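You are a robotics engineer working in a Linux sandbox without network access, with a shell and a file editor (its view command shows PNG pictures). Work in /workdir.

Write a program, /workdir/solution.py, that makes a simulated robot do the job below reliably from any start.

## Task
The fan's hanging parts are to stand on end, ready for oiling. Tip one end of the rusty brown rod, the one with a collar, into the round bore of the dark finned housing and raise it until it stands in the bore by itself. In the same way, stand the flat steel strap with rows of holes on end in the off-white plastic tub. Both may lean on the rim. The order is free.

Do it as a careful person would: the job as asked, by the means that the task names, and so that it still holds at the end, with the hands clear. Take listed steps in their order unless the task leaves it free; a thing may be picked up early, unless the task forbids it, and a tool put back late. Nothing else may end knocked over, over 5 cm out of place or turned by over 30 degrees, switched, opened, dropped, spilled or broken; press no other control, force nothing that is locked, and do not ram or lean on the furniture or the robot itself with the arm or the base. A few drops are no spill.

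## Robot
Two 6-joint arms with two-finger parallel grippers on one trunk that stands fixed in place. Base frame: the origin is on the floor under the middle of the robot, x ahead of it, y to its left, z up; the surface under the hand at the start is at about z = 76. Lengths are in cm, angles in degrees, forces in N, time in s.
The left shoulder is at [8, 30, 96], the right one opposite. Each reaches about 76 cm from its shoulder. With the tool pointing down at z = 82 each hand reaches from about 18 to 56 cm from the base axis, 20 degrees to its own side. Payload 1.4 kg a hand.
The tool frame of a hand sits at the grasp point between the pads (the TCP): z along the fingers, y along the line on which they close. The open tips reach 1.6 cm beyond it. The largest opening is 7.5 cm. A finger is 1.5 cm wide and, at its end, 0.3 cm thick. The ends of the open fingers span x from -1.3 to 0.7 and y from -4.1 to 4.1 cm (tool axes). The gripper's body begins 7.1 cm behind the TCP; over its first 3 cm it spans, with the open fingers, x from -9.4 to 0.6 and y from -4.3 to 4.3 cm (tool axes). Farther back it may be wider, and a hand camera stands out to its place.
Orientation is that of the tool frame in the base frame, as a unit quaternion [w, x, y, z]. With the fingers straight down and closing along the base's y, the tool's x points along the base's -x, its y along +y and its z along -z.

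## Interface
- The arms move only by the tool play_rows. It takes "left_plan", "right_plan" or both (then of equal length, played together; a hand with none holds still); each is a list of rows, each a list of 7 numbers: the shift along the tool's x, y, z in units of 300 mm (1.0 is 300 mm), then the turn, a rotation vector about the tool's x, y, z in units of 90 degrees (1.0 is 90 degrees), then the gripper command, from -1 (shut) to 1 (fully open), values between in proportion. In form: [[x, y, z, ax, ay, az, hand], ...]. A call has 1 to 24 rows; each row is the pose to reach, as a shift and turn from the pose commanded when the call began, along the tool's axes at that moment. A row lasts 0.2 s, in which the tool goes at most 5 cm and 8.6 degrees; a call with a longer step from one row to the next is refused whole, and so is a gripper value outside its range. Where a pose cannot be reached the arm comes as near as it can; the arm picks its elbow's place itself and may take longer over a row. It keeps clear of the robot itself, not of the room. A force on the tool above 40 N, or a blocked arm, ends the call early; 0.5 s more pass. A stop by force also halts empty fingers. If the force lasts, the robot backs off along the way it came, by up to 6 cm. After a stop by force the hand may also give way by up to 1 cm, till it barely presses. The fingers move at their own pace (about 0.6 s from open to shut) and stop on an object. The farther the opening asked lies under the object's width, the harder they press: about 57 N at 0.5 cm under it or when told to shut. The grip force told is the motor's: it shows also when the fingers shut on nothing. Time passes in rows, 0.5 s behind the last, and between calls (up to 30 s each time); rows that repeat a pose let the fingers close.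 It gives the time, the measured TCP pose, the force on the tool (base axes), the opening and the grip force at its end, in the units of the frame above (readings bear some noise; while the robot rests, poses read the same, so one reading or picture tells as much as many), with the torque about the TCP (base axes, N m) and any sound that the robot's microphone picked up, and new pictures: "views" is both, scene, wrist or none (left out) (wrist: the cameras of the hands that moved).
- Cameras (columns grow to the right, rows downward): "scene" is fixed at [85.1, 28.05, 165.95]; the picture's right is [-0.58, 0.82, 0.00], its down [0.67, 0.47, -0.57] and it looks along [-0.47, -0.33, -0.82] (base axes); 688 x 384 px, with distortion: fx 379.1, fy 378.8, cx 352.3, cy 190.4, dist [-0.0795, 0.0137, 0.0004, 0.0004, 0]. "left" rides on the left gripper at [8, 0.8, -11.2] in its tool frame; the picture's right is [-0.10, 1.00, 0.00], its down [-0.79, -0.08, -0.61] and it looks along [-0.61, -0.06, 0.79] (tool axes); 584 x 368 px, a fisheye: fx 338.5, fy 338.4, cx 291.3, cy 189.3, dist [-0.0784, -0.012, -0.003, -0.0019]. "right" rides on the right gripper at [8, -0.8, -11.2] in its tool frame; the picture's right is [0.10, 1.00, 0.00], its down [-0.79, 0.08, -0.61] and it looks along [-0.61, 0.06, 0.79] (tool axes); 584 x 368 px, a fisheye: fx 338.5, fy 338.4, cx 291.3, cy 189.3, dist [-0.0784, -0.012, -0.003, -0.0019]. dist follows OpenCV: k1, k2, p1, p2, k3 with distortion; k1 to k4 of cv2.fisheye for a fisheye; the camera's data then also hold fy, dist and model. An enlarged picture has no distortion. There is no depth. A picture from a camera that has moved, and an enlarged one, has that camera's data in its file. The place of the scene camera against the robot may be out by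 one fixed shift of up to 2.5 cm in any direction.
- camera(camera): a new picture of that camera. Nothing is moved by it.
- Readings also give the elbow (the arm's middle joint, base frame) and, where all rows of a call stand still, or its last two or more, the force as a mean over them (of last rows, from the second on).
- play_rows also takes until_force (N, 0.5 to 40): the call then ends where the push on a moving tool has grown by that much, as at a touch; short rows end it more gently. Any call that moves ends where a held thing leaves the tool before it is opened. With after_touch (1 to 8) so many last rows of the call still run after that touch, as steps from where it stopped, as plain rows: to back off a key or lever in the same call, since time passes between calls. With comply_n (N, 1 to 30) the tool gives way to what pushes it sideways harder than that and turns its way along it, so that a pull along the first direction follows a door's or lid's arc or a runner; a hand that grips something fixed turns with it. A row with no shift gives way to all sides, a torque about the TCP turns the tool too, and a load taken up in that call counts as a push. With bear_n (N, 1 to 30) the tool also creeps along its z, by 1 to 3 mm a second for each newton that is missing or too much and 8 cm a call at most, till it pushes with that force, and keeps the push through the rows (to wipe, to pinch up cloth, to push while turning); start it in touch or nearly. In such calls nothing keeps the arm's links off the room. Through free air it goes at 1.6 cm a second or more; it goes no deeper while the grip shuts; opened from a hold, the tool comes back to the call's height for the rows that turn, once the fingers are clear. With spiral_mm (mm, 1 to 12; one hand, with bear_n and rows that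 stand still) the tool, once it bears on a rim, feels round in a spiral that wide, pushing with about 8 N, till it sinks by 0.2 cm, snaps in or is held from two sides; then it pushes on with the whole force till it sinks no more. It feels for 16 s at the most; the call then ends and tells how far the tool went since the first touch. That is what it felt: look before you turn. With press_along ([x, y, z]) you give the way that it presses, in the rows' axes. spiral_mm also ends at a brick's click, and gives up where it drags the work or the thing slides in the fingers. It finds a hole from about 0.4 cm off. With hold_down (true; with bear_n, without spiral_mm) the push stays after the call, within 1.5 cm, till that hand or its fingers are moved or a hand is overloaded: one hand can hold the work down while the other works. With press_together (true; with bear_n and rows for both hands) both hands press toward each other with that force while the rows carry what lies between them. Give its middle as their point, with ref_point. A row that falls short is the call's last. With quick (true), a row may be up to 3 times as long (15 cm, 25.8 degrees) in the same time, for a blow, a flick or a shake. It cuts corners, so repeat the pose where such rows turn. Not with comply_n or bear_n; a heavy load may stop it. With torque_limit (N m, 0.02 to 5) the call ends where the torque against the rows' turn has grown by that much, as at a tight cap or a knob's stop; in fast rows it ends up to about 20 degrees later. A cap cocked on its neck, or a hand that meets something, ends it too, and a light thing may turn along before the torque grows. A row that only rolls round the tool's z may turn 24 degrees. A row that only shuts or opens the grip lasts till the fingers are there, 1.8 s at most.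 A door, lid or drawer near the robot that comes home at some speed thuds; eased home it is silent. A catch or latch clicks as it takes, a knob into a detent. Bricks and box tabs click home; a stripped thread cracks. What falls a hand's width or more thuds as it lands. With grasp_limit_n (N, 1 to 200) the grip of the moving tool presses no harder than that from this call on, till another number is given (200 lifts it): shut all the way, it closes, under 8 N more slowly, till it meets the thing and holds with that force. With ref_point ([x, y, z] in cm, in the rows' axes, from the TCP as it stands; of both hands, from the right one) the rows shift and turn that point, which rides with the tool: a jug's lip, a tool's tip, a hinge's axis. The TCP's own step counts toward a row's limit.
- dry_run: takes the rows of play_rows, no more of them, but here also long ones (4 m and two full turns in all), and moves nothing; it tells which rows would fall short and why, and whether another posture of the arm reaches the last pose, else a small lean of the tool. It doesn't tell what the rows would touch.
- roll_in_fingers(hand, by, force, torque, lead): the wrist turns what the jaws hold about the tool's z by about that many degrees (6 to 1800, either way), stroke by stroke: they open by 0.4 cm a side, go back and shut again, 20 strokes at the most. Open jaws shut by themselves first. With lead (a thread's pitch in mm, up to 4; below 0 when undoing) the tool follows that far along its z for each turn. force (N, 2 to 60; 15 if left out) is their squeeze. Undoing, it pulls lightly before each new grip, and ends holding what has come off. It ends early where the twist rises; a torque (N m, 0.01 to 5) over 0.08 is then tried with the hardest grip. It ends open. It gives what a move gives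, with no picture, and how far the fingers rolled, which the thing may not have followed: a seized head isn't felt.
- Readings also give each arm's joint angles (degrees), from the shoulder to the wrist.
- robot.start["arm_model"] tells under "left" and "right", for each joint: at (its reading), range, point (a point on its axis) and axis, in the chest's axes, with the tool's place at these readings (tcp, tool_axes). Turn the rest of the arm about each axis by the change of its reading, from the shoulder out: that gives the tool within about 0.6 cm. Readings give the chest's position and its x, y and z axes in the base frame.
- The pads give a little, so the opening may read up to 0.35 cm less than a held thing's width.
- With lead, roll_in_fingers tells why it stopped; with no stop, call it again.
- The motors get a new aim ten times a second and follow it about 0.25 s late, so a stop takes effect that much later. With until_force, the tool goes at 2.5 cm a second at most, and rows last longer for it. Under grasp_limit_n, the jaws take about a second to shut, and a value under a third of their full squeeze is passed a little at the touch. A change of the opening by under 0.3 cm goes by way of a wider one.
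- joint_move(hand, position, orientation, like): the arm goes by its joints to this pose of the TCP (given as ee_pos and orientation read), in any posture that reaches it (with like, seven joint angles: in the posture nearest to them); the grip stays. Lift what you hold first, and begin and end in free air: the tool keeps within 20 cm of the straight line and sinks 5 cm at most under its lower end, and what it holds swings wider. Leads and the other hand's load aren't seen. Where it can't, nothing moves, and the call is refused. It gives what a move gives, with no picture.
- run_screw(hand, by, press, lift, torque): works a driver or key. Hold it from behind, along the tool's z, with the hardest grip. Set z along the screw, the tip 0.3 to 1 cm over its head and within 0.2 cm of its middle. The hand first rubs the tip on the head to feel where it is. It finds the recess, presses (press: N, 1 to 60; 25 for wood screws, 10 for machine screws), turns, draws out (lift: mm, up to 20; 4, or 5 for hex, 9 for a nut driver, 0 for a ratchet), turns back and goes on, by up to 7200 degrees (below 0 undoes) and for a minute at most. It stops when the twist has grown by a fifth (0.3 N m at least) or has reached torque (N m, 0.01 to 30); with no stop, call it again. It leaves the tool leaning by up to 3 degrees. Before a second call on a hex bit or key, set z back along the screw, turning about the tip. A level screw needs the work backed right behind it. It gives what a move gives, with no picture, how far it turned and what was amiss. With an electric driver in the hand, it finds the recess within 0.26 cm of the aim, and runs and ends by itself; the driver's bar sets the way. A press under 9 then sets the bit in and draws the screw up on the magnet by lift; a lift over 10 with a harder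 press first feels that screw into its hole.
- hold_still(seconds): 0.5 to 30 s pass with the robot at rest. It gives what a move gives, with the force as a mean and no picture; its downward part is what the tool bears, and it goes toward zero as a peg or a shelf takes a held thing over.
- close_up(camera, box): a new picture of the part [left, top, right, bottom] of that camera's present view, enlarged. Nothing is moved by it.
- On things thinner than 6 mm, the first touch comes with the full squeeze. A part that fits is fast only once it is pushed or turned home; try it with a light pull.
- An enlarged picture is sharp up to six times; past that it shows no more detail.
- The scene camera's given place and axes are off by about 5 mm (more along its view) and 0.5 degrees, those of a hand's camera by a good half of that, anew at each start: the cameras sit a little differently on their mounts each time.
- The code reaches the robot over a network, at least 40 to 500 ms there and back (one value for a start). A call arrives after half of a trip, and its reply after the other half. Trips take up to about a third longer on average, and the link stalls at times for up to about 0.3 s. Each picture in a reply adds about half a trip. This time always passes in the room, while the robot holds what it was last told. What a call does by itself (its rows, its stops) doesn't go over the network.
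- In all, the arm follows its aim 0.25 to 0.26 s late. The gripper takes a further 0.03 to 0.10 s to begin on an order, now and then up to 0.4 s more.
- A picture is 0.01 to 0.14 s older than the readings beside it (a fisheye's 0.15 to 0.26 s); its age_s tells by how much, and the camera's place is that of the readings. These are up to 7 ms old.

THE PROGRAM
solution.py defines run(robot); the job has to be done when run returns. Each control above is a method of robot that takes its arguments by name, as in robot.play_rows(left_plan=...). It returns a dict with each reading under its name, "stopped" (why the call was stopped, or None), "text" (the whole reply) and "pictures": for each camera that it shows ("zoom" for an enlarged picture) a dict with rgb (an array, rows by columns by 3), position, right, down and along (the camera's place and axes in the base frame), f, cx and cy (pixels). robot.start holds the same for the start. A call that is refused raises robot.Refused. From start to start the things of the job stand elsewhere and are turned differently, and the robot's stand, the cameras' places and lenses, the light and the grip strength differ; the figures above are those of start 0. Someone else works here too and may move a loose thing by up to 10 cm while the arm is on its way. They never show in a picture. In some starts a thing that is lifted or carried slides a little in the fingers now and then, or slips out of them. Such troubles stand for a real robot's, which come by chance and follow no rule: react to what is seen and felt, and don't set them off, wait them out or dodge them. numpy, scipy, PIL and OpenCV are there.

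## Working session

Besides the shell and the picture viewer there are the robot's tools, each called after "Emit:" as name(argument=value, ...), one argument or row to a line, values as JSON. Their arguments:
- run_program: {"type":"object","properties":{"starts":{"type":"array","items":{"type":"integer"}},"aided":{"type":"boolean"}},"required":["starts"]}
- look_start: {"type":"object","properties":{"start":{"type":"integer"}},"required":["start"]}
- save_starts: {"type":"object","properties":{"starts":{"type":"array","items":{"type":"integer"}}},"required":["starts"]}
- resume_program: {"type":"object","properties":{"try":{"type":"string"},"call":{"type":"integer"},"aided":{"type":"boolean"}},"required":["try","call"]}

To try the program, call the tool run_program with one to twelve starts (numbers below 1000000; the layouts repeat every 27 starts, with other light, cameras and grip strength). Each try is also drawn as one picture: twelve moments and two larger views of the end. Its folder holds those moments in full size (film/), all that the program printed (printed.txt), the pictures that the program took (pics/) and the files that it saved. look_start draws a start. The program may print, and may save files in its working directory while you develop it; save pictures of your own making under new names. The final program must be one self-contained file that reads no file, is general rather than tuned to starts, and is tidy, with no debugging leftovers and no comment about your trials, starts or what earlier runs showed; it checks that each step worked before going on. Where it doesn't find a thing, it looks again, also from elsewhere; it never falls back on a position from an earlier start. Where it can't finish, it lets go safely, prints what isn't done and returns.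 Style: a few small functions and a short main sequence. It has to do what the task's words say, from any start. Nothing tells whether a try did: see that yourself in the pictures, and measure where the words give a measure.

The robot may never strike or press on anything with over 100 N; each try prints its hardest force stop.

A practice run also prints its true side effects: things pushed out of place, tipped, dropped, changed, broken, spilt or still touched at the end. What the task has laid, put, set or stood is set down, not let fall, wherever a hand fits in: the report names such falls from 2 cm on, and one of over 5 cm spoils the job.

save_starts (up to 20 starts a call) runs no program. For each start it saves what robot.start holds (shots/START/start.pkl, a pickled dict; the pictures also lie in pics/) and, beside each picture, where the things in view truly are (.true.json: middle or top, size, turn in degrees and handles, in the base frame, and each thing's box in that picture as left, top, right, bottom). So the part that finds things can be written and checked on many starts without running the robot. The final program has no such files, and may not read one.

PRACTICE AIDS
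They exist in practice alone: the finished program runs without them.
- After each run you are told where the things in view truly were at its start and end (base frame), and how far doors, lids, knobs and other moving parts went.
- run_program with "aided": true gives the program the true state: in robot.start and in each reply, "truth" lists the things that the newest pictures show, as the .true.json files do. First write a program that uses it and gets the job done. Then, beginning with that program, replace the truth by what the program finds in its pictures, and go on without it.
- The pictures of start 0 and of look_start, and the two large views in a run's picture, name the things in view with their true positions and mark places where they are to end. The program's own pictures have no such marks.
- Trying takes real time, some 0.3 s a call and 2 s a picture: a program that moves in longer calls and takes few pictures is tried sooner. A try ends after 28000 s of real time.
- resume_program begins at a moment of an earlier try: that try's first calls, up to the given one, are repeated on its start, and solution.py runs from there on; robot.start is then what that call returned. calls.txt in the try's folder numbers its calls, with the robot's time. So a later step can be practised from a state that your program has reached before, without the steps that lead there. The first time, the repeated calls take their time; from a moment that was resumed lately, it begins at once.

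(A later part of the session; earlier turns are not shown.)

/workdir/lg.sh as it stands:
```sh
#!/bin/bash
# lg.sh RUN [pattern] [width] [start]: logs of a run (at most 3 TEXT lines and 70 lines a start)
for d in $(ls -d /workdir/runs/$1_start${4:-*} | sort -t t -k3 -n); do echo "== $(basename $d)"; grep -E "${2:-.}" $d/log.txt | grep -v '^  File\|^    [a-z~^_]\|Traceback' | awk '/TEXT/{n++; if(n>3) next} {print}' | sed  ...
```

```bash
cd /workdir && cat src/p3*.py src/p4*.py
```

```text
# ---------------------------------------------------------------- finding things

@dataclass(frozen=True)
class Thing:
    """A thing's outline (a rounded rectangle at height z) and its ranges of lightness, warmth and redness."""
    name: str
    half_length: float
    half_width: float
    rounding: float
    z: float
    colour: tuple
    least_fit: float
    mass: float = 0.0
    depth: float = 0.0
    wall: float = 0.0
    play: float = 0.0       # how far from a vessel's middle its thing touches the rim

    def distance(self, points):
        """Signed distance from the outline, in the thing's own frame."""
        over = np.abs(points[..., :2]) - (self.half_length, self.half_width) + self.rounding
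        return norm(np.maximum(over, 0), axis=-1) + np.minimum(over.max(-1), 0) - self.rounding


ROD = Thing("rod", 15.2, 1.2, 0, TABLE + 1.4, ((0.0, 0.55), (0.2, 0.8), (0.04, 0.2)), 0.45, mass=0.5)
STRAP = Thing("strap", 7.0, 2.2, 0, TABLE + 0.4, ((0.2, 0.85), (0.05, 0.3), (-0.05, 0.04)), 0.54, mass=0.15)
HOUSING = Thing("housing", 5.0, 5.0, 5.0, TABLE + 13.5, ((-1, 0.32), (0.12, 0.7), (0.0, 0.15)), 0.33, depth=13.5, wall=2.7, play=3.8)
TUB = Thing("tub", 5.2, 5.2, 5.2, TABLE + 8.7, ((0.15, 1.4), (0.08, 0.45), (-0.12, 0.015)), 0.6, depth=8.3, wall=0.3, play=4.5)
BENCH = ((0.6, 1.6), (-0.12, 0.22), (-0.06, 0.04))
VESSEL = {STRAP: TUB, ROD: HOUSING}


def tints(colour):
    red, green, blue = np.moveaxis(np.log(colour + 0.05), -1, 0)
    return colour.mean(-1), red - blue, (red + blue) / 2 - green


def likeness(colour, ranges):
    """1 for colours well within the ranges, 0 for those well outside."""
    within = [np.minimum(tint - low, high - tint) / soft for tint, (low, high), soft in zip(tints(colour), ranges, (0.12, 0.08, 0.025))]
    return np.clip(np.min(within, 0) + 0.5, 0, 1)


def evidence(views, thing, points, step, lowest):
    """Over a plane of points, averaged over the views: seen at all, the thing's colour, and the lie of edges."""
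    normal = np.cross(points[1, 0] - points[0, 0], points[0, 1] - points[0, 0]) / step**2
    total = np.zeros((4,) + points.shape[:2], np.float32)
    for view in views:
        if np.isnan(view.sample(points[::6, ::6])).all():
            continue
        sight = points - origin(view.pose)
        colour = view.sample(points)
        colour[(np.abs(sight @ normal) < 0.3 * norm(sight, axis=-1)) | (points[..., 2] < lowest)] = np.nan
        grey, warmth, _ = tints(colour)
        slopes = [np.gradient(cv2.GaussianBlur(tint, (5, 5), 0.18 / step), step) for tint in (np.log(grey + 0.1), 3 * warmth)]
        doubled = np.array([(dx + 1j * dy) ** 2 for dx, dy in slopes])
        edge = doubled.sum(0) * (np.abs(doubled).sum(0) + 0.04) ** -1
        total += np.nan_to_num([np.isfinite(grey), likeness(colour, thing.colour), edge.real, edge.imag])
    return total / np.maximum(total[0], 1)


def best_fit(views, thing, frame, bounds, step, turns, prior, lowest=0):
    """How well (1 at best) and where the outline fits best in the frame's plane. The prior scores places."""
    margin = step * np.ceil((thing.half_length + 2.5) / step)
    points = apply(frame, plane(bounds + (-margin, margin), step, 0))
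    seen, like, edge_cos, edge_sin = evidence(views, thing, points, step, lowest)
    patch = plane(square(margin) + (0, step / 2), step, 0)
    inner = (slice(len(patch) // 2, -(len(patch) // 2)),) * 2
    bonus = prior(points[inner])
    fits = []
    for turn in [0] if thing.rounding else turns:
        distance = thing.distance(apply(spin("z", -turn), patch))
        dx, dy = np.gradient(distance, step)
        inside, outside, rim = (k / k.sum() for k in (distance < -0.2, np.abs(distance - 1.5) < 0.7, np.exp(-(distance / 0.25) ** 2)))
        contrast = inside - (0.1 if thing.rounding else 0.5) * outside
        layers = [(seen, inside), (like, contrast), (edge_cos, rim * (dx**2 - dy**2)), (edge_sin, rim * 2 * dx * dy)]
        shown, filled, *edges = (cv2.filter2D(image, -1, kernel)[inner] for image, kernel in layers)
        score = (filled + (sum(edges) - shown) / 2) / (0.25 + 0.75 * shown) + bonus
        pose = frame @ spin("z", turn)
        pose[:3, 3] = points[inner].reshape(-1, 3)[score.argmax()]
        fits.append((score.max(), pose))
    return max(fits, key=lambda fit: fit[0])


def nearness(pose, weight):
    return lambda points: -weight * norm(points - origin(pose), axis=-1)


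def find(views, thing, frame, bounds, prior):
    """The pose of a thing lying or standing on the bench, or None."""
    score, pose = best_fit(views, thing, frame, bounds, 0.35, np.arange(-90, 90, 4), prior)
    score, pose = best_fit(views, thing, pose, square(1.5), 0.12, np.arange(-4, 4.1), nearness(pose, 0.004))
    return pose if score > thing.least_fit else None


def collar_first(views, pose):
    """The rod's pose with x toward its lighter, warmer collar."""
    spots = apply(pose, grid([-12.7, -7, 7, 12.7], np.linspace(-0.7, 0.7, 8), [0])[:, :, 0])
    votes = 0
    for view in views:
        grey, warmth, _ = tints(view.sample(spots).mean(1))
        glow = np.log(grey + 0.05) + 2 * warmth
        votes += np.nan_to_num(np.clip(glow[[0, 3]] - glow[[1, 2]] - 0.25, -0.3, 0.3)) @ (-1, 1)
    return pose if votes >= 0 else pose @ spin("z", 180)


def swung(view, thing, grip):
    """By what angle a held thing's foot has sunk about the grip, a frame between the pads; told by the taper of its sides."""
    grey = cv2.GaussianBlur(np.log(view.picture["rgb"].mean(-1, dtype=np.float32) + 10), (1, 5), 0)
    step = np.abs(np.roll(grey, 1, 1) - np.roll(grey, -1, 1))
    step /= step + 0.08
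    along, widths = np.linspace(1.5, 6, 24), 0
    lines = grid(*[np.arange(0.55, 1.3, 0.007) * thing.half_width] * 2).reshape(-1, 2)
    for side in (1, -1):
        outermost = step - (np.roll(step, 3 * side, 1) + np.roll(step, 5 * side, 1)) / 2
        points = apply(grip, origin(shift(along, side * np.linspace(*lines.T, len(along), axis=1))))
        widths = widths + lines[np.nansum(view.sample(points, outermost), 1).argmax()]
    eye = origin(inv(grip) @ view.pose)
    near, far = eye + (origin(shift(along[[0, -1]])) - eye) * 2 * thing.half_width / widths[:, None]
    x, _, z = far - (near + (0, 0, -0.4)) / 2
    return np.degrees(np.arctan2(-z, x))


# ---------------------------------------------------------------- what is known of the bench

CELL = 0.5


def lookout(hand, outward, roll=0):
    """Joint angles from which the hand's camera overlooks the bench; with a roll it looks back from farther out."""
    shoulder = 20 if roll else -5
    return np.array([SIDE[hand] * outward, shoulder, 91 - shoulder, 83, 0, SIDE[hand] * roll])


def lookup(chart, points):
    index = ((points[..., :2] - WORKSPACE[:, 0]) / CELL + 0.5).astype(int)
    return chart[index[..., 0].clip(0, chart.shape[0] - 1), index[..., 1].clip(0, chart.shape[1] - 1)]


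def box_distance(bounds, points):
    over = np.abs(points - bounds.mean(1)) - np.ptp(bounds, axis=1) / 2
    return norm(np.maximum(over, 0), axis=-1) + np.minimum(over.max(-1), 0)


def body_distance(thing, pose, points):
    """Distance from a thing's body; a vessel's reaches from its rim down to the bench."""
    local = (points - origin(pose)) @ pose[:3, :3]
    if thing in VESSEL:
        return box_distance(np.outer([thing.half_length, thing.half_width, thing.z - TABLE], [-1, 1]), local)
    return post_distance(thing.half_width + thing.wall, 0, local)


def post_distance(radius, top, points):
    beside, above = norm(points[..., :2], axis=-1) - radius, points[..., 2] - top
    return np.hypot(np.maximum(beside, 0), np.maximum(above, 0)) + np.minimum(np.maximum(beside, above), 0)


class World:
    """The arms, the places of the job's things and a chart of everything else."""

    def __init__(self, robot):
        self.robot = robot
        self.arms = {hand: Arm(robot, hand) for hand in SIDE}
        self.errors = {hand: np.zeros(6) for hand in SIDE}
        self.scene = View("scene", robot.start["pictures"]["scene"], self.arms)
        self.views, self.matches, self.places, self.stood, self.failed = [], [], {}, set(), []
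        self.ceiling = np.zeros(plane(WORKSPACE, CELL, 0).shape[:2])
        self.off_bench = self.free = self.ceiling

    def snap(self, hand):
        return View(hand, self.robot.camera(camera=hand)["pictures"][hand], self.arms)

    def zoom(self, corners):
        """A list with an enlarged scene picture that holds the given pixels; empty if they are out of view."""
        low, high = np.nan_to_num([corners.min(0), corners.max(0)]).clip(0, self.scene.colour.shape[1::-1]).astype(int)
        if min(high - low) < 20:
            return []
        view = View("scene", self.robot.close_up(camera="scene", box=[*low.tolist(), *high.tolist()])["pictures"]["zoom"], self.arms)
        view.pose = self.scene.pose
        return [view]

    def zoom_on(self, pose, radius):
        return self.zoom(self.scene.project(origin(pose) + circle(radius, 12)))

    def tiles(self):
        """Enlarged scene pictures of all that the arms could reach."""
        reach = plane(WORKSPACE, 3, TABLE).reshape(-1, 3)
        pixels = self.scene.project(reach[(reach[:, 0] > 10) & (norm(reach[:, :2], axis=1) < 85)])
        size = np.array(self.scene.colour.shape[1::-1]) / 3
        boxes = [np.array([corner - 0.04, corner + 1.04]) * size for corner in grid(range(3), range(3)).reshape(-1, 2)]
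        return [view for low, high in boxes if ((pixels > low) & (pixels < high)).all(1).sum() > 12 for view in self.zoom(np.array([low, high]))]

    def register(self, views, rough=False):
        """Tie new views to the known ones, and so learn where the cameras and the hands truly are."""
        known = len(self.views)
        for view in views:
            if view.q is not None:
                view.pose = forward(view.camera, view.q + self.errors[view.camera]) @ inv(forward(view.camera, view.q)) @ view.given
            view.find_marks()
        self.views += views
        pairs = [(n, m, a, b) for (m, b), (n, a) in itertools.combinations(enumerate(self.views), 2) if n >= known and m < 24]
        if rough:
            adjust(self.views, [(n, m, *rays) for n, m, a, b in pairs if (a.q is None) != (b.q is None) for rays in common_marks(a, b, 7)])
        self.matches += [(n, m, *rays) for n, m, a, b in pairs for rays in common_marks(a, b, 2)]
        for hand, (steady, latest) in adjust(self.views + [self.scene], self.matches).items():
            self.errors[hand] = steady
            self.arms[hand].error = steady + latest * (views[-1].camera == hand)

    def outline_bench(self):
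        """Chart the distance from the stretch of bench whose marks were matched."""
        marks = [(on_table(self.views[n].pose, a), on_table(self.views[m].pose, b)) for n, m, a, b in self.matches]
        marks = np.array([a for a, b in marks if norm(a - b) < 0.2])
        beyond = np.ones(self.ceiling.shape, np.uint8)
        if len(marks):
            cv2.fillConvexPoly(beyond, cv2.convexHull(np.int32((marks - WORKSPACE[:, 0]) / CELL)[:, ::-1].copy()), 0)
            self.off_bench = ndimage.distance_transform_edt(beyond) * CELL

    def chart(self, views):
        """Carve away all space through which some view sees bare bench; other things may stand in what is left."""
        points = plane(WORKSPACE, CELL, TABLE)
        masks = [view.bare() for view in views]
        solid, heights = np.ones(points.shape[:2], bool), np.zeros(points.shape[:2])
        for height in range(19):
            seen = np.array([view.sample(points + (0, 0, height), mask) for view, mask in zip(views, masks)])
            if height == 0:
                free = (seen >= 0.5).sum(0) > (seen < 0.5).sum(0)
            solid &= (seen < 0.5).any(0) & ~(seen >= 0.5).any(0)
            heights += solid
        for thing, pose in self.places.items():
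            beside = thing.distance(apply(inv(pose), points))
            if thing is HOUSING:
                heights[beside < 7] = heights[beside < 7].clip(0, 10)
            else:
                own = beside < (2 if thing is ROD else 1.2)
                heights[own], free[own] = 0, True
        heights[box_distance(PLINTH, points + (0, 0, 7)) < 5] = 0
        cone = -2.5 * norm(plane(square(3) + (0, CELL), CELL, 0), axis=-1)
        self.ceiling = ndimage.grey_dilation(np.where(heights > 0, TABLE + heights + 0.5, TABLE - 20), structure=cone)
        patches = ndimage.label(free & (self.off_bench < 1))[0]
        bench = patches == 1 + np.bincount(patches.ravel(), minlength=2)[1:].argmax()
        self.free = ndimage.distance_transform_edt(ndimage.binary_closing(bench)) * CELL

    def room(self, points, but=(), over_bench=False):
        """Distances from what is surely there (the robot's trunk, the job's things) and from what the chart only suspects."""
        sure = [box_distance(part, points) for part in (PLINTH, COLUMN)] + [points[..., 2] - TABLE] * over_bench
        sure += [body_distance(thing, pose, points) for thing, pose in self.places.items() if thing not in but]
        for thing, vessel in VESSEL.items():
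            if vessel in self.places and thing not in self.places:
                sure.append(post_distance(4 + thing.half_length / 2.2, 2 * thing.half_length - vessel.depth, points - origin(self.places[vessel])))
        return np.min(sure, 0), (points[..., 2] - lookup(self.ceiling, points)) / 1.5
```

```bash
cd /workdir && cat src/p5*.py
```

```text
# ---------------------------------------------------------------- planning

HOVER = 8.0
IMPOSSIBLE = 100.0
HANDOVER = 6.0


@dataclass
class Grasp:
    """A way to hold a thing. In the hand, the thing's x axis points to its foot, on the camera's side."""
    thing: Thing
    hand: str
    turned: int             # 180 if the foot is the lying thing's other end
    offset: float           # from the thing's middle to the fingertips, away from the foot
    flat: np.ndarray        # the tool's pose in the thing's frame as it is taken
    cost: float
    for_standing: bool
    swing: float = 0.0      # how far the foot has since sunk about the grip

    def on(self, place):
        return place @ spin("z", self.turned) @ self.flat

    @property
    def tool(self):
        return shift(x=-self.offset) @ spin("y", -self.swing) @ shift(x=self.offset) @ self.flat


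@dataclass
class Stand:
    """How a held thing goes into its vessel: tipped in at one tilt, raised to another on the way down and leant on the rim."""
    thing: Thing
    facing: float           # bearing of the hand from the thing
    leaning: float          # bearing toward which the top leans
    entry_tilt: float
    tilt: float

    def pose(self, vessel, height):
        """The thing's pose with its foot so high over the vessel's floor."""
        depth, play = VESSEL[self.thing].depth, VESSEL[self.thing].play
        share = np.clip(height / (depth + 1), 0, 1)
        aside = (play - depth * np.tan(np.radians(self.tilt))) * (1 - share)
        foot = shift(*origin(vessel)) @ spin("z", self.leaning) @ shift(x=aside, z=height - depth)
        lean = spin("y", self.tilt + (self.entry_tilt - self.tilt) * share**2)
        return foot @ lean @ spin("z", self.facing - self.leaning) @ spin("y", 90) @ shift(x=-self.thing.half_length)


def opening(thing):
    return min(2 * thing.half_width + 3, 7.0)


def spine(thing):
    """Points that span a thing, in its frame."""
    return grid(np.linspace(-1, 1, 9) * thing.half_length, np.array([-1, 1]) * thing.half_width, [0]).reshape(-1, 3)


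def heading(pose):
    return np.degrees(np.arctan2(pose[..., 1, 0], pose[..., 0, 0]))


def strain(room, wanted, needed=-np.inf):
    return (np.clip(wanted - room, 0, 3 * wanted) / wanted) ** 2 + IMPOSSIBLE * (room < needed)


def arm_room(world, hand, q, width, but, over_bench):
    """Least distances of hand and forearm from what is surely there and from what is suspected."""
    _, elbow, forearm, wrist, tool = links(hand, q)
    joints = np.stack([origin(wrist), origin(forearm), origin(elbow + forearm) / 2], -2)
    points = np.concatenate([apply(tool, np.concatenate(hand_parts(width))), joints], -2)
    girth = np.r_[np.zeros(points.shape[-2] - 3), 4.5, 4.5, 4.5]
    return [(room - girth).min(-1) for room in world.room(points, but, over_bench)]


def hand_cost(world, hand, tools, width, but, reach=0.5, over_bench=False):
    """How awkward tool poses are: near the arm's limits, or near something."""
    q, spare = inverse(hand, tools)
    cost = 3 * strain(spare, reach + 3, reach) + (q[..., 4] / 90) ** 2
    ok = cost < IMPOSSIBLE
    sure, suspected = arm_room(world, hand, q[ok], width, but, over_bench)
    cost[ok] += 6 * strain(sure, 3, 0.6) + 3 * strain(suspected, 2.5)
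    return cost


def travel_cost(world, arm, q):
    """How unfit postures are for passing through with what the hand holds."""
    carried, tools = [arm.load.thing] if arm.load else [], forward(arm.hand, q)
    rooms = np.array(arm_room(world, arm.hand, q, arm.opening, carried, True))
    if arm.load:
        rooms = np.minimum(rooms, np.min(world.room(apply(tools @ inv(arm.load.tool), spine(arm.load.thing)), carried, True), -1))
    return 4 * strain(rooms[0], 8, 1.5) + 2 * strain(rooms[1], 6) + strain(inverse(arm.hand, tools)[1], 2)


def route(world, arm, goal):
    """Stations in joint space that take the arm and its load to the goal by the best of many ways."""
    chance = np.random.default_rng(0)
    detours = chance.normal(0, 1, (200, 1, 6)) + chance.normal(0, 0.5, (200, 2, 6))
    detours *= np.linspace(0, 1, 200)[:, None, None] * (10, 25, 25, 30, 10, 15)
    knots = np.linspace(arm.angles() + arm.error, goal, 4) + np.pad(detours, ((0, 0), (1, 1), (0, 0)))
    knots[:, 1:3] = knots[:, 1:3].clip(JOINT_LOW + 6, JOINT_HIGH - 6)
    q = np.linspace(knots[:, :-1], knots[:, 1:], 8, axis=2)
    steps = norm(np.diff(origin(forward(arm.hand, q)), axis=2), axis=-1) + norm(np.diff(q, axis=2), axis=-1) / 5
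    costs = (travel_cost(world, arm, (q[:, :, 1:] + q[:, :, :-1]) / 2) + 0.15) * steps
    return knots[costs.sum((1, 2)).argmin(), 1:]


def vantage(world, arm, point, avoid=None):
    """A tool pose from which the hand's camera sees a point past the fingers, and not from the bearing to avoid."""
    bearing, slope, distance, side = grid(np.arange(0, 360, 15), (20, 35, 50, 62), (28, 36, 46, 58), (-25, 25)).reshape(-1, 4).T
    eye = shift(*point) @ spin("z", bearing) @ spin("y", slope) @ shift(z=distance) @ spin("y", 180)
    tools = eye @ spin("z", 180) @ spin("x", side) @ spin("y", 30) @ shift(x=-8, z=11.2)
    q, spare = inverse(arm.hand, tools)
    costs = travel_cost(world, arm, q) + strain(spare, 3, 1) + (distance / 50) ** 2 + (slope / 80) ** 2 + norm(q - arm.angles(), axis=1) / 200
    if avoid is not None:
        costs += 1 + np.cos(np.radians(bearing - avoid))
    return tools[costs.argmin()], bearing[costs.argmin()]


def grasps(world, thing):
    """All the ways in which a hand might take a lying thing; those that have failed cost more."""
    if thing is ROD:
        ways = itertools.product(SIDE, (0, 180), (-10, -6, -1.5, 1, 3, 5, 7, 10), (-22, -10, 0, 12, 24), (-35, -18, 0, 18, 35))
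    else:
        ways = itertools.product(SIDE, (0, 180), (-4, 0, 3.5, 4.7), (-20, -10, 0, 12, 22, 30), (0,))
    for hand, turned, offset, pitch, side in ways:
        tips = shift(x=-offset, z=TABLE - thing.z + 1.2 * abs(np.tan(np.radians(side))) + abs(pitch) / 60)
        flat = tips @ spin("x", 180 + side) @ spin("y", pitch) @ shift(*-FINGERTIP)
        if thing is ROD:
            cost = (pitch / 35) ** 2 + (side / 15) ** 2 + ((offset + (-1.4 if turned else 1.4)) / 3.5) ** 2
        else:
            cost = (pitch / 22) ** 2 + (offset / 4.7) ** 4
        cost += 2 * world.failed.count((thing, hand, turned, offset))
        yield Grasp(thing, hand, turned, offset, flat, cost, 0 < offset < 8 and not side and (thing is STRAP or not turned))


def grasp_cost(world, grasp, places):
    tools = grasp.on(places)
    path = np.stack([tools @ shift(z=along) for along in (-HOVER, 1)])
    return hand_cost(world, grasp.hand, path, opening(grasp.thing), [grasp.thing]).max(0) + grasp.cost


def best_stand(world, grasp):
    """The cheapest way to stand the thing up from this grasp, and its cost."""
    thing = grasp.thing
    vessel, depth = world.places[VESSEL[thing]], VESSEL[thing].depth
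    x, y, _ = arm_base(grasp.hand) - origin(vessel)
    leans, tilts = (range(0, 360, 45), ((9, 9), (22, 9))) if thing is ROD else ((0, 180), ((10, 10), (24, 10), (24, 22)))
    facings = np.degrees(np.arctan2(y, x)) + np.arange(-90, 91, 10)
    choices = np.array([(facing, facing + lean, *tilt) for facing, lean, tilt in itertools.product(facings, leans, tilts)]).T
    stands = Stand(thing, *choices)
    path = np.stack([stands.pose(vessel, height) for height in (depth + 5, depth / 2, 0)]) @ grasp.tool
    costs = hand_cost(world, grasp.hand, np.r_[path, path[-1:] @ shift(z=-9)], 2 * thing.half_width + 2, [thing], 1.5, True)
    costs = costs.max(0) + costs.mean(0) / 2 + (stands.entry_tilt / 40) ** 2 + (stands.tilt / 20) ** 4
    return costs.min(), Stand(thing, *choices[:, costs.argmin()])


def apart(thing, pose, other):
    return norm(apply(pose, spine(thing)) - apply(other, spine(thing)), axis=1).max()


def pinned(thing, poses):
    """Whether the thing lies too close to the plinth to be lifted."""
    over = apply(poses, spine(thing))
    over[..., 2] = PLINTH[2].mean()
    return box_distance(PLINTH, over).min(-1) < 2


def between(start, end, share):
    """Poses on the bench that lead from one to another."""
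    turn = (heading(end) - heading(start) + 180) % 360 - 180
    place = origin(start) + np.multiply.outer(share, origin(end) - origin(start))
    return shift(*np.moveaxis(place, -1, 0)) @ spin("z", heading(start) + np.multiply.outer(share, turn))


def spots(world, thing):
    """Poses on bare bench, clear of everything, where the thing could be put down; many are near where it lies."""
    now, chance = world.places[thing], np.random.default_rng(0)
    far = shift(*chance.uniform((15, -60), (62, 60), (4000, 2)).T, thing.z) @ spin("z", chance.uniform(0, 360, 4000))
    near = shift(*chance.normal(0, 9, (2, 1500))) @ now @ spin("z", chance.normal(0, 25, 1500))
    picks = []
    for poses, count in ((far, 300), (near, 120)):
        points = apply(poses, spine(thing))
        clear = (lookup(world.free, points).min(1) > 2) & (world.room(points, [thing])[0].min(1) > 3.5) & ~pinned(thing, poses)
        picks.append(poses[clear][:count])
    return np.concatenate(picks)


def slide_cost(world, thing, ends):
    """How awkward it is to slide the thing straight to these poses."""
    points = apply(between(world.places[thing], ends, np.linspace(0.15, 1, 8)), spine(thing))
    sure, suspected = world.room(points, [thing])
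    return (6 * strain(sure.min((0, 2)), 1.5, 0.3) + 4 * strain(suspected.min(2), 1).mean(0)
            + norm(np.diff(points, axis=0), axis=-1).sum(0).max(1) / 8)


def resting_place(world, grasp):
    """A spot, near where the thing was taken, on which the hand can well lay it down again."""
    places = spots(world, grasp.thing)
    return places[np.argmin(grasp_cost(world, grasp, places) + norm(origin(places) - origin(world.places[grasp.thing]), axis=1) / 20)]


def plan(world, thing):
    """The next move for a lying thing: a grasp, and a better spot to put it, or None if it can be stood up at once."""
    now, options = world.places[thing], list(grasps(world, thing))
    stuck = pinned(thing, now)
    finish = np.array([best_stand(world, grasp)[0] if grasp.for_standing else np.inf for grasp in options])
    take = np.array([grasp_cost(world, grasp, now[None])[0] for grasp in options])
    cost, best, spot = np.inf if stuck else np.min(take + finish), np.argmin(take + finish), None
    if cost > HANDOVER + finish.min() + 1:
        places = spots(world, thing)
        useful = (finish < min(finish.min() + 4, IMPOSSIBLE)) | (take < min(take.min() + 4, IMPOSSIBLE)) | [grasp.cost < 0.2 for grasp in options]
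        hold = np.array([grasp_cost(world, grasp, places) if use else np.full(len(places), np.inf) for grasp, use in zip(options, useful)])
        rest = (hold + finish[:, None]).min(0)
        rest = np.minimum(rest, (hold + HANDOVER + (hold + rest).min(1, keepdims=True)).min(0))
        way = slide_cost(world, thing, places) if stuck else norm(origin(places) - origin(now), axis=1) / 40
        total = take[:, None] + HANDOVER + way + hold + rest
        if total.min() < cost:
            best, index = np.unravel_index(total.argmin(), total.shape)
            cost, spot = total.min(), places[index]
    if cost >= IMPOSSIBLE:
        raise Trouble(f"no way is seen to take the {thing.name} to the {VESSEL[thing].name}")
    return options[best], spot
```

```bash
cd /workdir && cat src/p6*.py; cat dev/tail.py; cat dev/s2.py dev/v11.py
```

```text
# ---------------------------------------------------------------- looking

LOOKOUTS = ((-5, 0), (-50, 0), (-15, -110), (5, 110), (40, 0))
PARKED = 85


def go(world, arm, tool):
    """Swing to a tool pose through free air; the other arm gets out of the way first."""
    for other in world.arms.values():
        if other is not arm:
            park(world, other)
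    arm.swing(route(world, arm, inverse(arm.hand, tool)[0]))


def park(world, arm):
    if np.abs(arm.angles() - lookout(arm.hand, PARKED)).max() > 10:
        arm.swing(route(world, arm, lookout(arm.hand, PARKED)))


def raise_hands(world):
    for arm in world.arms.values():
        arm.move(shift(z=10) @ arm.pose())


def survey(world, turn):
    """Look over the bench with all cameras, find the job's things and chart the rest."""
    views = []
    for arm in world.arms.values():
        for q in [lookout(arm.hand, outward + turn, roll) for outward, roll in LOOKOUTS] + [lookout(arm.hand, PARKED)]:
            if arm_room(world, arm.hand, q, OPEN, (), True)[0] > 4:
                arm.opening = 0.4
                arm.swing(route(world, arm, q))
                views.append(world.snap(arm.hand))
    views += world.tiles()
    world.views, world.matches = [], []
    world.register(views, rough=True)
    world.outline_bench()
    for thing, vessel in VESSEL.items():
        for wanted in (thing, vessel) if thing not in world.stood else ():
            pose = find(views, wanted, shift(z=wanted.z), WORKSPACE, lambda points: -1.0 * (lookup(world.off_bench, points) > 14))
            world.places.pop(wanted, None)
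            if pose is not None:
                world.places[wanted] = collar_first(views, pose) if wanted is ROD else pose
    world.chart(views)


def look_again(world, thing, arm=None):
    """Look for a thing near its known place with the scene camera, and the arm's. Returns how far it has moved, or None."""
    known = world.places[thing]
    views = world.zoom_on(known, thing.half_length + 17)
    if arm:
        views.append(world.snap(arm.hand))
        world.register(views)
    pose = find(views, thing, known, square(12), nearness(known, 0.006))
    if pose is not None:
        world.places[thing] = pose
        return apart(thing, pose, known)


def look_at_load(world, arm):
    """Learn from the hand's camera how the load now sits in the fingers. Returns how far it has swung since the last look."""
    check_hold(arm)
    load, known = arm.load, arm.load.swing
    swing = known + swung(world.snap(arm.hand), load.thing, arm.reading() @ inv(load.tool) @ shift(x=-load.offset))
    load.swing = swing if swing > 5 else 0
    return abs(load.swing - known)


def standing(views, thing, place):
    return 1


def check_standing(world, thing):
    """See that the thing is on end in its vessel; where the scene camera leaves doubt, a hand's looks from two sides."""
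    place, bearing, views = world.places[VESSEL[thing]], None, []
    arm = world.arms["left" if place[1, 3] > 0 else "right"]
    world.stood.discard(thing)
    while standing(views + world.zoom_on(place, 22), thing, place) < 0.5:
        if len(views) == 2:
            raise Trouble(f"the {thing.name} is not seen standing in the {VESSEL[thing].name}")
        tool, bearing = vantage(world, arm, origin(place), bearing)
        arm.opening = 0.4
        go(world, arm, tool)
        views.append(world.snap(arm.hand))
        world.register(views[-1:])
    world.stood.add(thing)


# ---------------------------------------------------------------- handling

def check_hold(arm):
    if not arm.holding():
        raise Trouble(f"the {arm.hand} hand does not hold the {arm.load.thing.name}")


def outline(load, tool):
    return apply(tool @ inv(load.tool), spine(load.thing))


def pick(world, arm, grasp):
    """Grip a lying thing. False if it is no longer where the grasp was planned."""
    thing = grasp.thing
    arm.opening = opening(thing)
    go(world, arm, grasp.on(world.places[thing]) @ shift(z=-HOVER))
    for height in (HOVER, HOVER / 2):
        arm.settle(grasp.on(world.places[thing]) @ shift(z=-height))
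        moved = look_again(world, thing, arm)
        if moved is None:
            raise Trouble(f"the {thing.name} is no longer seen")
        if moved > 2.5:
            return False
    tool = grasp.on(world.places[thing])
    arm.settle(tool @ shift(z=-HOVER / 2))
    if arm.sink(lambda height: tool @ shift(z=-height), HOVER / 2) > 1.5:
        raise Trouble(f"the fingers met something over the {thing.name}")
    arm.relax(1 - 12 / max(arm.read("contact_force")[2], 12))
    arm.grip(0)
    arm.load = replace(grasp)
    check_hold(arm)
    return True


def lift(world, arm):
    """Raise the load until all of it is clear of the bench and the vessels."""
    for _ in range(3):
        if world.room(outline(arm.load, arm.pose()), [arm.load.thing], True)[0].min() > 5:
            return
        arm.move(shift(z=HOVER + 1) @ arm.pose())
        look_at_load(world, arm)


def release(arm, width, back):
    arm.relax()
    arm.load = None
    arm.grip(width)
    arm.move(arm.pose() @ shift(z=-back))


def slide(world, arm, spot):
    """Draw the load along the bench."""
    load, start = arm.load, world.places[arm.load.thing]
    level = shift(z=arm.pose()[2, 3] + 0.4 - load.on(start)[2, 3])
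    for place in between(start, spot, np.linspace(0, 1, int(apart(load.thing, start, spot) / 2) + 2)):
        arm.move(level @ load.on(place))
    release(arm, opening(load.thing), HOVER)
    world.places[load.thing] = spot


def put_down(world, arm, spot):
    """Carry the load to the spot and lay it on the bench; an end that hangs low touches first and is pushed back up."""
    load, tool = arm.load, arm.load.on(spot)
    height = HOVER + load.thing.z - outline(load, tool)[:, 2].min()
    go(world, arm, shift(z=height) @ tool)
    arm.settle(shift(z=height) @ tool)
    check_hold(arm)
    height = arm.sink(lambda height: shift(z=height) @ tool, height)
    if height > 1.2:
        arm.grip(2 * load.thing.half_width - 0.1)
        arm.relax()
        arm.sink(lambda height: shift(z=height) @ tool, arm.pose()[2, 3] - tool[2, 3])
    release(arm, opening(load.thing), HOVER)
    world.places[load.thing] = spot


def hover(world, arm):
    """Bring the load's foot over the vessel, looking until neither has moved. Returns the way in."""
    vessel, glanced = VESSEL[arm.load.thing], False
    for _ in range(5):
        cost, stand = best_stand(world, arm.load)
        if cost >= IMPOSSIBLE:
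            break
        go(world, arm, stand.pose(world.places[vessel], vessel.depth + 6) @ arm.load.tool)
        moved, turned = look_again(world, vessel), look_at_load(world, arm)
        if moved is None and not glanced:
            go(world, arm, vantage(world, arm, origin(world.places[vessel]))[0])
            glanced = True
            if look_again(world, vessel, arm) is None:
                raise Trouble(f"the {vessel.name} is no longer seen")
        elif (moved or 0) < 2.5 and turned < 8:
            return stand
    raise Trouble(f"the {arm.load.thing.name} is not brought over the {vessel.name}")


def insert(world, arm):
    """Tip the load's foot into its vessel, raise it while it goes down to the floor, and let go."""
    thing, stand = arm.load.thing, hover(world, arm)
    vessel = VESSEL[thing]
    top = vessel.depth + 5

    def tool_at(height):
        return stand.pose(world.places[vessel], height) @ arm.load.tool

    arm.settle(tool_at(top))
    check_hold(arm)
    if arm.sink(tool_at, top) > vessel.depth - 3.5:
        raise Trouble(f"the {thing.name} does not go into the {vessel.name}")
    leave_standing(world, arm)


def leave_standing(world, arm):
    check_hold(arm)
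    del world.places[arm.load.thing]
    release(arm, 2 * arm.load.thing.half_width + 2.4, 12)


def set_down(world, arm):
    """Be rid of a raised load: in its vessel if it is well inside, or else on the bench."""
    vessel, tool = VESSEL[arm.load.thing], arm.pose()
    if body_distance(vessel, world.places[vessel], outline(arm.load, tool)).min() < -3.5:
        arm.sink(lambda height: shift(z=height - 10) @ tool, 10)
        leave_standing(world, arm)
    else:
        lift(world, arm)
        put_down(world, arm, resting_place(world, arm.load))


def let_go(world, arm):
    """After trouble: set down what the hand has raised, open the fingers and draw clear."""
    for _ in range(3):
        try:
            if arm.holding() and arm.pose()[2, 3] > TABLE + 4:
                set_down(world, arm)
            elif arm.load or arm.pose()[2, 3] < TABLE + HOVER:
                release(arm, max(arm.read("gripper_width"), 5), HOVER)
            return
        except (Trouble, world.robot.Refused) as trouble:
            print(trouble)


# ---------------------------------------------------------------- the job

def stand_up(world, thing):
    """Move a lying thing about until one hand can take it to its vessel, and stand it there."""
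    if VESSEL[thing] not in world.places:
        raise Trouble(f"the {VESSEL[thing].name} is not found")
    for _ in range(7):
        if thing not in world.places:
            return check_standing(world, thing)
        grasp, spot = plan(world, thing)
        arm = world.arms[grasp.hand]
        world.failed.append((thing, grasp.hand, grasp.turned, grasp.offset))
        if pick(world, arm, grasp):
            if spot is None:
                lift(world, arm)
                insert(world, arm)
            elif pinned(thing, world.places[thing]):
                slide(world, arm, spot)
            else:
                lift(world, arm)
                put_down(world, arm, spot)
        world.failed.pop()
    raise Trouble(f"the {thing.name} could not be brought within reach")


def attempt(world, step, *arguments):
    """Whether a step went through; if not, the hands let go safely."""
    try:
        step(world, *arguments)
        return True
    except (Trouble, world.robot.Refused) as trouble:
        print(trouble)
        for arm in world.arms.values():
            let_go(world, arm)
        return False


def run(robot):
    world, surveyed = World(robot), False
    attempt(world, raise_hands)
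    for turn in (0, 12, -12, 6, -6):
        for thing in [thing for thing in VESSEL if thing not in world.stood]:
            surveyed = (surveyed or attempt(world, survey, turn)) and attempt(world, stand_up, thing)
        if world.stood == set(VESSEL):
            surveyed = all(attempt(world, check_standing, thing) for thing in VESSEL)
            if surveyed:
                break
    for arm in world.arms.values():
        attempt(world, park, arm)
    for thing, vessel in VESSEL.items():
        print(f"{'Done' if thing in world.stood else 'NOT done'}: the {thing.name} in the {vessel.name}.")


# ======== development only
import pickle as _pk, time as _time, traceback as _tb, warnings as _wa
_log = open('log.txt', 'w', buffering=1)
np.set_printoptions(suppress=True, linewidth=200, precision=1)
_S = {}
def L(*a): print('%3d %5.0fs' % (_S['r'].n, _S['r'].t), *a, file=_log)
class _Rec:
    def __init__(s, robot): s.r = robot; s.start = robot.start; s.Refused = robot.Refused; s.n = 0; s.t = 0; s.aided = 'truth' in robot.start; s.truth = []
    def __getattr__(s, n):
        def f(**k):
            try: r = getattr(s.r, n)(**k)
            except s.Refused as e: L('STOPPED refused', n, e); raise
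            s.n += 1; s.t = r.get('t', s.t); s.truth = (r.get('truth') or []) if r.get('pictures') else []
            if r.get('stopped'): L('STOPPED', n, r['stopped'])
            else: [L('TEXT', x[:200]) for x in r['text'].split('\n') if any(w in x for w in ('short', 'sound', 'thud', 'heard'))]
            return r
        return f
_KEY = {'rod': 'down-rod', 'strap': 'strap', 'tub': 'plastic tub', 'housing': 'bore'}
def _truth(thing):
    r = _S['r']
    if not r.aided: return None
    for cam in (None, 'scene', 'left', 'right'):
        for t in r.camera(camera=cam).get('truth', []) if cam else r.truth:
            if _KEY[thing.name] in t['name']: return t
def _ts(thing):
    t = _truth(thing)
    return '' if t is None else f"TRUE {np.array(t.get('centre', t.get('top')))} yaw {t.get('yaw')} tilt {t.get('tilt')} z {t.get('foot_top_z')}"
def _ps(p): return 'None' if p is None else f'{origin(p)} hd {heading(p):.0f} tilt {np.degrees(np.arcsin(-p[2, 0])):.0f}'
def _arm(a): return f"{a.hand[0]} w {a.read('gripper_width'):.2f} g {a.reply[a.hand + '_grasp_force']:.0f} F {np.array(a.reply[a.hand + '_contact_force'])} lag {to_twist(inv(a.aim) @ a.reading())[:3] @ a.aim[:3, :3].T}" + (f" q4 {(a.angles() - inverse(a.hand, a.aim)[0])[3]:.1f}/{sag(a.hand, a.angles(), a.load)[3]:.1f}" if a.load else '')
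def _load(a): return '' if not a.load else f'| load {_ps(a.pose() @ inv(a.load.tool))} {_ts(a.load.thing)}'
def _wrap(owner, name, after=None, before=None):
    f = owner[name] if isinstance(owner, dict) else getattr(owner, name)
    def g(*a, **k):
        if before: before(*a, **k)
        t = _time.process_time(); out = f(*a, **k); _S['dt'] = _time.process_time() - t
        if after: after(out, *a, **k)
        return out
    if isinstance(owner, dict): owner[name] = g
    else: setattr(owner, name, g)
def _gd(g):
    e = Rotation.from_matrix((spin('x', 180) @ g.flat)[:3, :3]).as_euler('XYZ', degrees=True)
    return f'{g.hand[0]} turn{g.turned} off{g.offset} side{e[0]:.0f} pitch{e[1]:.0f}'
def _after_plan(out, w, th):
    g, nx = out
    d = 'STAND' if nx is None else f"{'SLIDE' if pinned(th, w.places[th]) else 'RELAY'} -> {_ps(nx)}"
    L(f"PLAN {th.name} take {grasp_cost(w, g, w.places[th][None])[0] - g.cost:.1f} {_gd(g)} {d} ({_S['dt']:.0f}s)")
def _after_survey(out, w, *a):
    L(f"SURVEY ({_S['dt']:.0f}s) rss {__import__('resource').getrusage(0).ru_maxrss // 1000} errors", w.errors); _snap(w)
    for th, p in w.places.items(): L('   ', th.name, _ps(p), _ts(th))
    _S['k'] = _S.get('k', 0) + 1
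    _pk.dump({k: v for k, v in w.__dict__.items() if k not in ('robot', 'arms', 'views', 'scene', 'places', 'stood', 'failed')} | {'places': {t.name: p for t, p in w.places.items()}}, open(f"world{_S['k']}.pkl", 'wb'))
def _after_fit(out, views, th, frame, bounds, step, *a, **k): _S['score'] = out[0]
_G = globals()
_wrap(_G, 'plan', _after_plan)
_wrap(_G, 'survey', _after_survey)
_wrap(_G, 'best_fit', _after_fit)
_wrap(_G, 'find', lambda out, v, th, f, b, *a: b is WORKSPACE and L(f"    find {th.name} {_S['score']:.2f}"))
_wrap(_G, 'look_again', lambda out, w, th, a=None: L(f"  look {th.name} {_S['score']:.2f} moved {out and round(out, 1)} {_ps(w.places[th])} {'matches %d' % sum(m[0] == len(w.views) - 1 for m in w.matches) if a else ''} {_ts(th)}"))
_wrap(_G, 'hover', lambda st, w, a: L(f'  HOVER face{st.facing:.0f} lean{st.leaning - st.facing:.0f} tilt{st.entry_tilt:.0f}/{st.tilt:.0f} cost {best_stand(w, a.load)[0]:.1f} {_arm(a)}'))
_standing = standing
def standing(v, th, p):
    score = _standing(v, th, p)
    neg, full = th in _S['w'].places, sum(x.q is not None for x in v) == 2
    if full or not COLLECT:
        L(f'  STANDING {th.name} {"NEG" if neg else ""} n{len(v)} {score:.2f}', '' if neg else _ts(th))
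        with _wa.catch_warnings():
            _wa.simplefilter('ignore')
            _pk.dump(([(x.camera, x.picture, x.pose, np.isnan(x.colour[..., 0]), np.nanmedian(x.picture['rgb'] / x.colour, (0, 1))) for x in v], th.name, p), open(f"{'neg' if neg else 'stand'}{_S['r'].n}.pkl", 'wb'))
    if not COLLECT: return score
    if full and not neg: _S.setdefault('seen', set()).add(th)
    return 1 if full or th in _S.get('seen', ()) else 0
def _neg(w, th):
    _S['w'] = w
    if COLLECT and th in w.places and VESSEL[th] in w.places and th not in _S.setdefault('negs', set()):
        _S['negs'].add(th); check_standing(w, th); w.stood.discard(th)
_wrap(_G, 'stand_up', None, _neg)
COLLECT = True
_wrap(Arm, 'move', lambda out, a, g: _S.setdefault('tr', []).append('%.1f/%.1f/%.0f' % (a.pose()[2, 3] - TABLE, a.reading()[2, 3] - a.aim[2, 3], norm(a.read('contact_force')))))
_wrap(Arm, 'sink', lambda out, a, *r, **k: (L('  trace', *_S['tr'][-7:]), L(f'  sink -> {out:.1f} {_arm(a)} {_load(a)}')), lambda a, *r, **k: (_S.update(tr=[]), a.load and L(f'  before sink {_arm(a)} {_load(a)}')))
_wrap(Arm, 'grip', lambda out, a, w: w < a.read('gripper_width') - 0.3 and L(f'  grip {_arm(a)}'))
_wrap(_G, 'lift', lambda out, w, a, *r: L(f'  lifted {_arm(a)} {_load(a)}'))
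_wrap(_G, 'release', lambda out, a, *r: L(f"  released {_arm(a)} {_ts(_S['th'])}" if _S['th'] else '  released'), lambda a, *r: (_S.update(th=a.load and a.load.thing),))
_wrap(_G, 'swung', lambda out, v, th, g: (L(f'  swung {th.name} {out:.1f}'), _pk.dump((v.picture, v.pose, th.name, g), open(f"held{_S['r'].n}.pkl", 'wb'))))
def print(*a, file=None, _p=print):
    _p(*a, file=file)
    if file is None: L('PRINT', *a)
class _P(_pk.Pickler):
    def persistent_id(s, o):
        if isinstance(o, Thing): return ('thing', o.name.upper())
        if isinstance(o, _Rec): return ('robot', 0)
        if isinstance(o, type) and _G.get(o.__name__) is o and o.__name__ in ('View', 'Arm', 'World', 'Grasp', 'Stand'): return ('class', o.__name__)
        if isinstance(o, np.ndarray) and o.ndim == 3 and o.size > 1e5: return ('blank', o.shape)
class _U(_pk.Unpickler):
    def persistent_load(s, p): return _S['r'] if p[0] == 'robot' else np.zeros(p[1], np.uint8) if p[0] == 'blank' else _G[p[1]]
def _snap(w, *extra): _P(open(f"snap{_S['r'].n}.pkl", 'wb')).dump((w, *extra))
def _restore(run, n):
    _S['r'].n = n
    return _U(open(f'/workdir/runs/{run}/snap{n}.pkl', 'rb')).load()
_wrap(_G, 'pick', lambda out, w, a, g: out and _snap(w, a, g))
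_run = run
def run(robot):
    _S['r'] = robot = _Rec(robot)
    try:
        _run(robot)
    except Exception:
        L(_tb.format_exc())
    L('END rss %d MB' % (__import__('resource').getrusage(0).ru_maxrss / 1000))
import pickle, glob, sys, cv2, numpy as np
sys.path.insert(0, '/workdir/dev')
import work as W
def load(f):
    vs, name, place = pickle.load(open(f, 'rb'))
    out = []
    for cam, pic, pose, hid, scale in vs:
        v = W.View.__new__(W.View); v.camera, v.picture, v.pose, v.q = cam, pic, pose, None
        v.colour = pic['rgb'].astype(np.float32) / np.float32(scale); v.colour[hid] = np.nan
        out.append(v)
    return out, getattr(W, name.upper()), place
def crop(v, place, r, size=300, lines=()):
    px = v.project(W.origin(place) + np.r_[W.circle(r, 12), W.circle(r, 12) + (0, 0, r * .9), W.circle(r*.6, 12) - (0, 0, r * .8)])
    c = np.nanmean(px, 0); h = np.nanmax(np.abs(px - c))
    M = np.array([[size / 2 / h, 0, size / 2 - c[0] * size / 2 / h], [0, size / 2 / h, size / 2 - c[1] * size / 2 / h]])
    im = cv2.warpAffine(v.picture['rgb'], M, (size, size), flags=cv2.INTER_CUBIC)
    for l in lines:
        for p in v.project(l):
            if np.isfinite(p[0]): cv2.circle(im, tuple(np.int32(M @ [*p, 1])), 1, (0, 255, 0), -1)
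    return im
if __name__ == '__main__':
    rows = []
    for f in sys.argv[1:]:
        vs, th, place = load(f)
        ims = [crop(v, place, th.half_length + 3, 260) for v in vs]
        rows.append(np.hstack(ims + [0 * ims[0]] * (3 - len(ims))))
    if len(rows) % 2: rows.append(0 * rows[0])
    cv2.imwrite('/workdir/pics/s2.png', np.vstack([np.hstack(rows[i:i + 2]) for i in range(0, len(rows), 2)])[..., ::-1])
from v9 import *
import os
G={t.name:t for t in (ROD,STRAP,HOUSING,TUB)}
def build(s):
    w=FW(None);fs=sorted(glob.glob(f'/workdir/runs/*_start{s}/world1.pkl'))
    if fs: w.__dict__.update(pickle.load(open(fs[-1],'rb')));w.places={G[n]:p for n,p in w.places.items()}
    else: w.__dict__=pickle.load(open(f'/tmp/w{s}.pkl','rb'));w.places={G[t.name]:p for t,p in w.places.items()}
    w.stood,w.failed=set(),[];return w
def desc(g): 
    e=Rotation.from_matrix((spin('x',180)@g.flat)[:3,:3]).as_euler('XYZ',degrees=True)
    return f'{g.hand[0]} turn{g.turned} off{g.offset} side{e[0]:.0f} pitch{e[1]:.0f}'
if __name__=='__main__':
  for s in map(int,sys.argv[1:]):
    w=build(s)
    for th in VESSEL:
        for k in range(4):
            t=time.time()
            try: g,nx=plan(w,th);c=0
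            except Trouble as e: print(s,th.name,'FAIL',e);break
            st=nx is None
            if st:
                c,nx=best_stand(w,g)
                V=w.places[VESSEL[th]];x,y,_=arm_base(g.hand)-origin(V);b=np.degrees(np.arctan2(y,x));D=VESSEL[th].depth
                T=np.array([nx.pose(V,h)@g.tool for h in (D+5,D/2,0)]);q,sp=inverse(g.hand,T);su,sus=arm_room(w,g.hand,q,2*th.half_width+2,[th],True)
                d=f'STAND d{np.hypot(x,y):.0f} face{nx.facing-b:.0f} lean{nx.leaning-nx.facing:.0f} tilt{nx.entry_tilt:.0f}/{nx.tilt:.0f} take {grasp_cost(w,g,w.places[th][None])[0]-g.cost:.1f} sag{np.abs(sag(g.hand,q,g)).max():.1f} spare{sp.min():.1f} room{su.min():.1f}/{sus.min():.1f}'
            else: d=f"{'SLIDE' if pinned(th,w.places[th]) else 'RELAY'} {origin(w.places[th])[:2].round(0)} {heading(w.places[th]):.0f} -> {origin(nx)[:2].round(0)} {heading(nx):.0f}"
            print(s,th.name,f'{c:.1f}',desc(g),d,'%.0fs'%(time.time()-t))
            if st: del w.places[th];w.stood.add(th);break
            w.places[th]=nx
```

```bash
cd /workdir && ls runs/*/stand*.pkl runs/*/neg*.pkl; ./lg.sh 027 'STANDING|released' 200; cd dev; python3 s2.py ../runs/027*/stand*.pkl ../runs/027*/neg*.pkl
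```

```text
runs/022_start0/stand102.pkl
runs/022_start1/stand151.pkl
runs/022_start4/stand143.pkl
runs/022_start5/stand95.pkl
runs/023_start0/stand104.pkl
runs/023_start0/stand222.pkl
runs/023_start5/stand283.pkl
runs/023_start5/stand98.pkl
runs/027_start2/neg119.pkl
runs/027_start2/neg46.pkl
runs/027_start2/stand112.pkl
runs/027_start2/stand221.pkl
runs/027_start3/neg1349.pkl
runs/027_start3/neg47.pkl
runs/027_start3/stand1342.pkl
runs/027_start3/stand1435.pkl
runs/027_start4/neg124.pkl
runs/027_start4/neg48.pkl
runs/027_start4/stand114.pkl
runs/027_start4/stand289.pkl
== 027_start2
46 STANDING strap NEG n3 1.00 
101 released l w 6.86 g 0 F [3.4 -5.1 -3.4] lag [0.2 -0. -0.7] TRUE [49.6 -28.2 83.3] yaw 46.0 tilt 102 z [76.4, 90.1]
112 STANDING strap n3 1.00 TRUE [49.6 -28.2 83.3] yaw 46.0 tilt 102 z [76.4, 90.1]
119 STANDING rod NEG n3 1.00 
149 released r w 5.34 g 0 F [0.7 -0.4 -1.5] lag [0.1 -0.4 -0.6] TRUE [29.9 -4.3 77.3] yaw -122.0 tilt 30 z [74.9, 79.7]
211 released l w 4.80 g 0 F [6.9 -2.6 -3.7] lag [0.1 -0.1 -0.7] TRUE [73.4 3.6 91.2] yaw 150.0 tilt 98 z [75.9, 106.5]
221 STANDING rod n3 1.00 TRUE [73.4 3.6 91.2] yaw 150.0 tilt 98 z [75.9, 106.5]
== 027_start3
47 STANDING strap NEG n3 1.00 
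1283 released l w 7.04 g 0 F [-1.2 1.7 -2.7] lag [-0.2 0.1 -0.2] TRUE [18.3 51. 76.2] yaw 102.0 tilt 0 z [76.0, 76.4]
1333 released l w 6.81 g 0 F [5.8 -2.1 -2.9] lag [0.4 0.1 0.5] TRUE [57. 17.2 83.4] yaw 77.0 tilt 90 z [76.4, 90.4]
1342 STANDING strap n3 1.00 TRUE [57. 17.2 83.4] yaw 77.0 tilt 90 z [76.4, 90.4]
1349 STANDING rod NEG n3 1.00 
1427 released l w 4.82 g 0 F [4.3 0.9 -0.8] lag [0.3 0.2 0.4] TRUE [47.4 56. 89.9] yaw -133.0 tilt 116 z [75.6, 104.1]
1435 STANDING rod n3 1.00 TRUE [47.4 56. 89.9] yaw -133.0 tilt 116 z [75.6, 104.1]
== 027_start4
48 STANDING strap NEG n3 1.00 
103 released l w 6.83 g 0 F [2.1 -5.2 -2.8] lag [-0.1 -0.1 -0.6] TRUE [47.9 -28.3 83.3] yaw -147.0 tilt 101 z [76.4, 90.2]
114 STANDING strap n3 1.00 TRUE [47.9 -28.3 83.3] yaw -147.0 tilt 101 z [76.4, 90.2]
124 STANDING rod NEG n3 1.00 
181 released r w 5.40 g 0 F [0. 1.4 -2.4] lag [-0.4 0.1 -0.4] TRUE [32.5 -25.2 77.3] yaw -107.0 tilt 30 z [74.9, 79.7]
282 released r w 4.81 g 0 F [5.4 2.3 0.9] lag [0.3 0.1 0.1] TRUE [58.1 -4.2 91.2] yaw -134.0 tilt 90 z [76.0, 106.3]
289 STANDING rod n3 1.00 TRUE [58.1 -4.2 91.2] yaw -134.0 tilt 90 z [76.0, 106.3]
```

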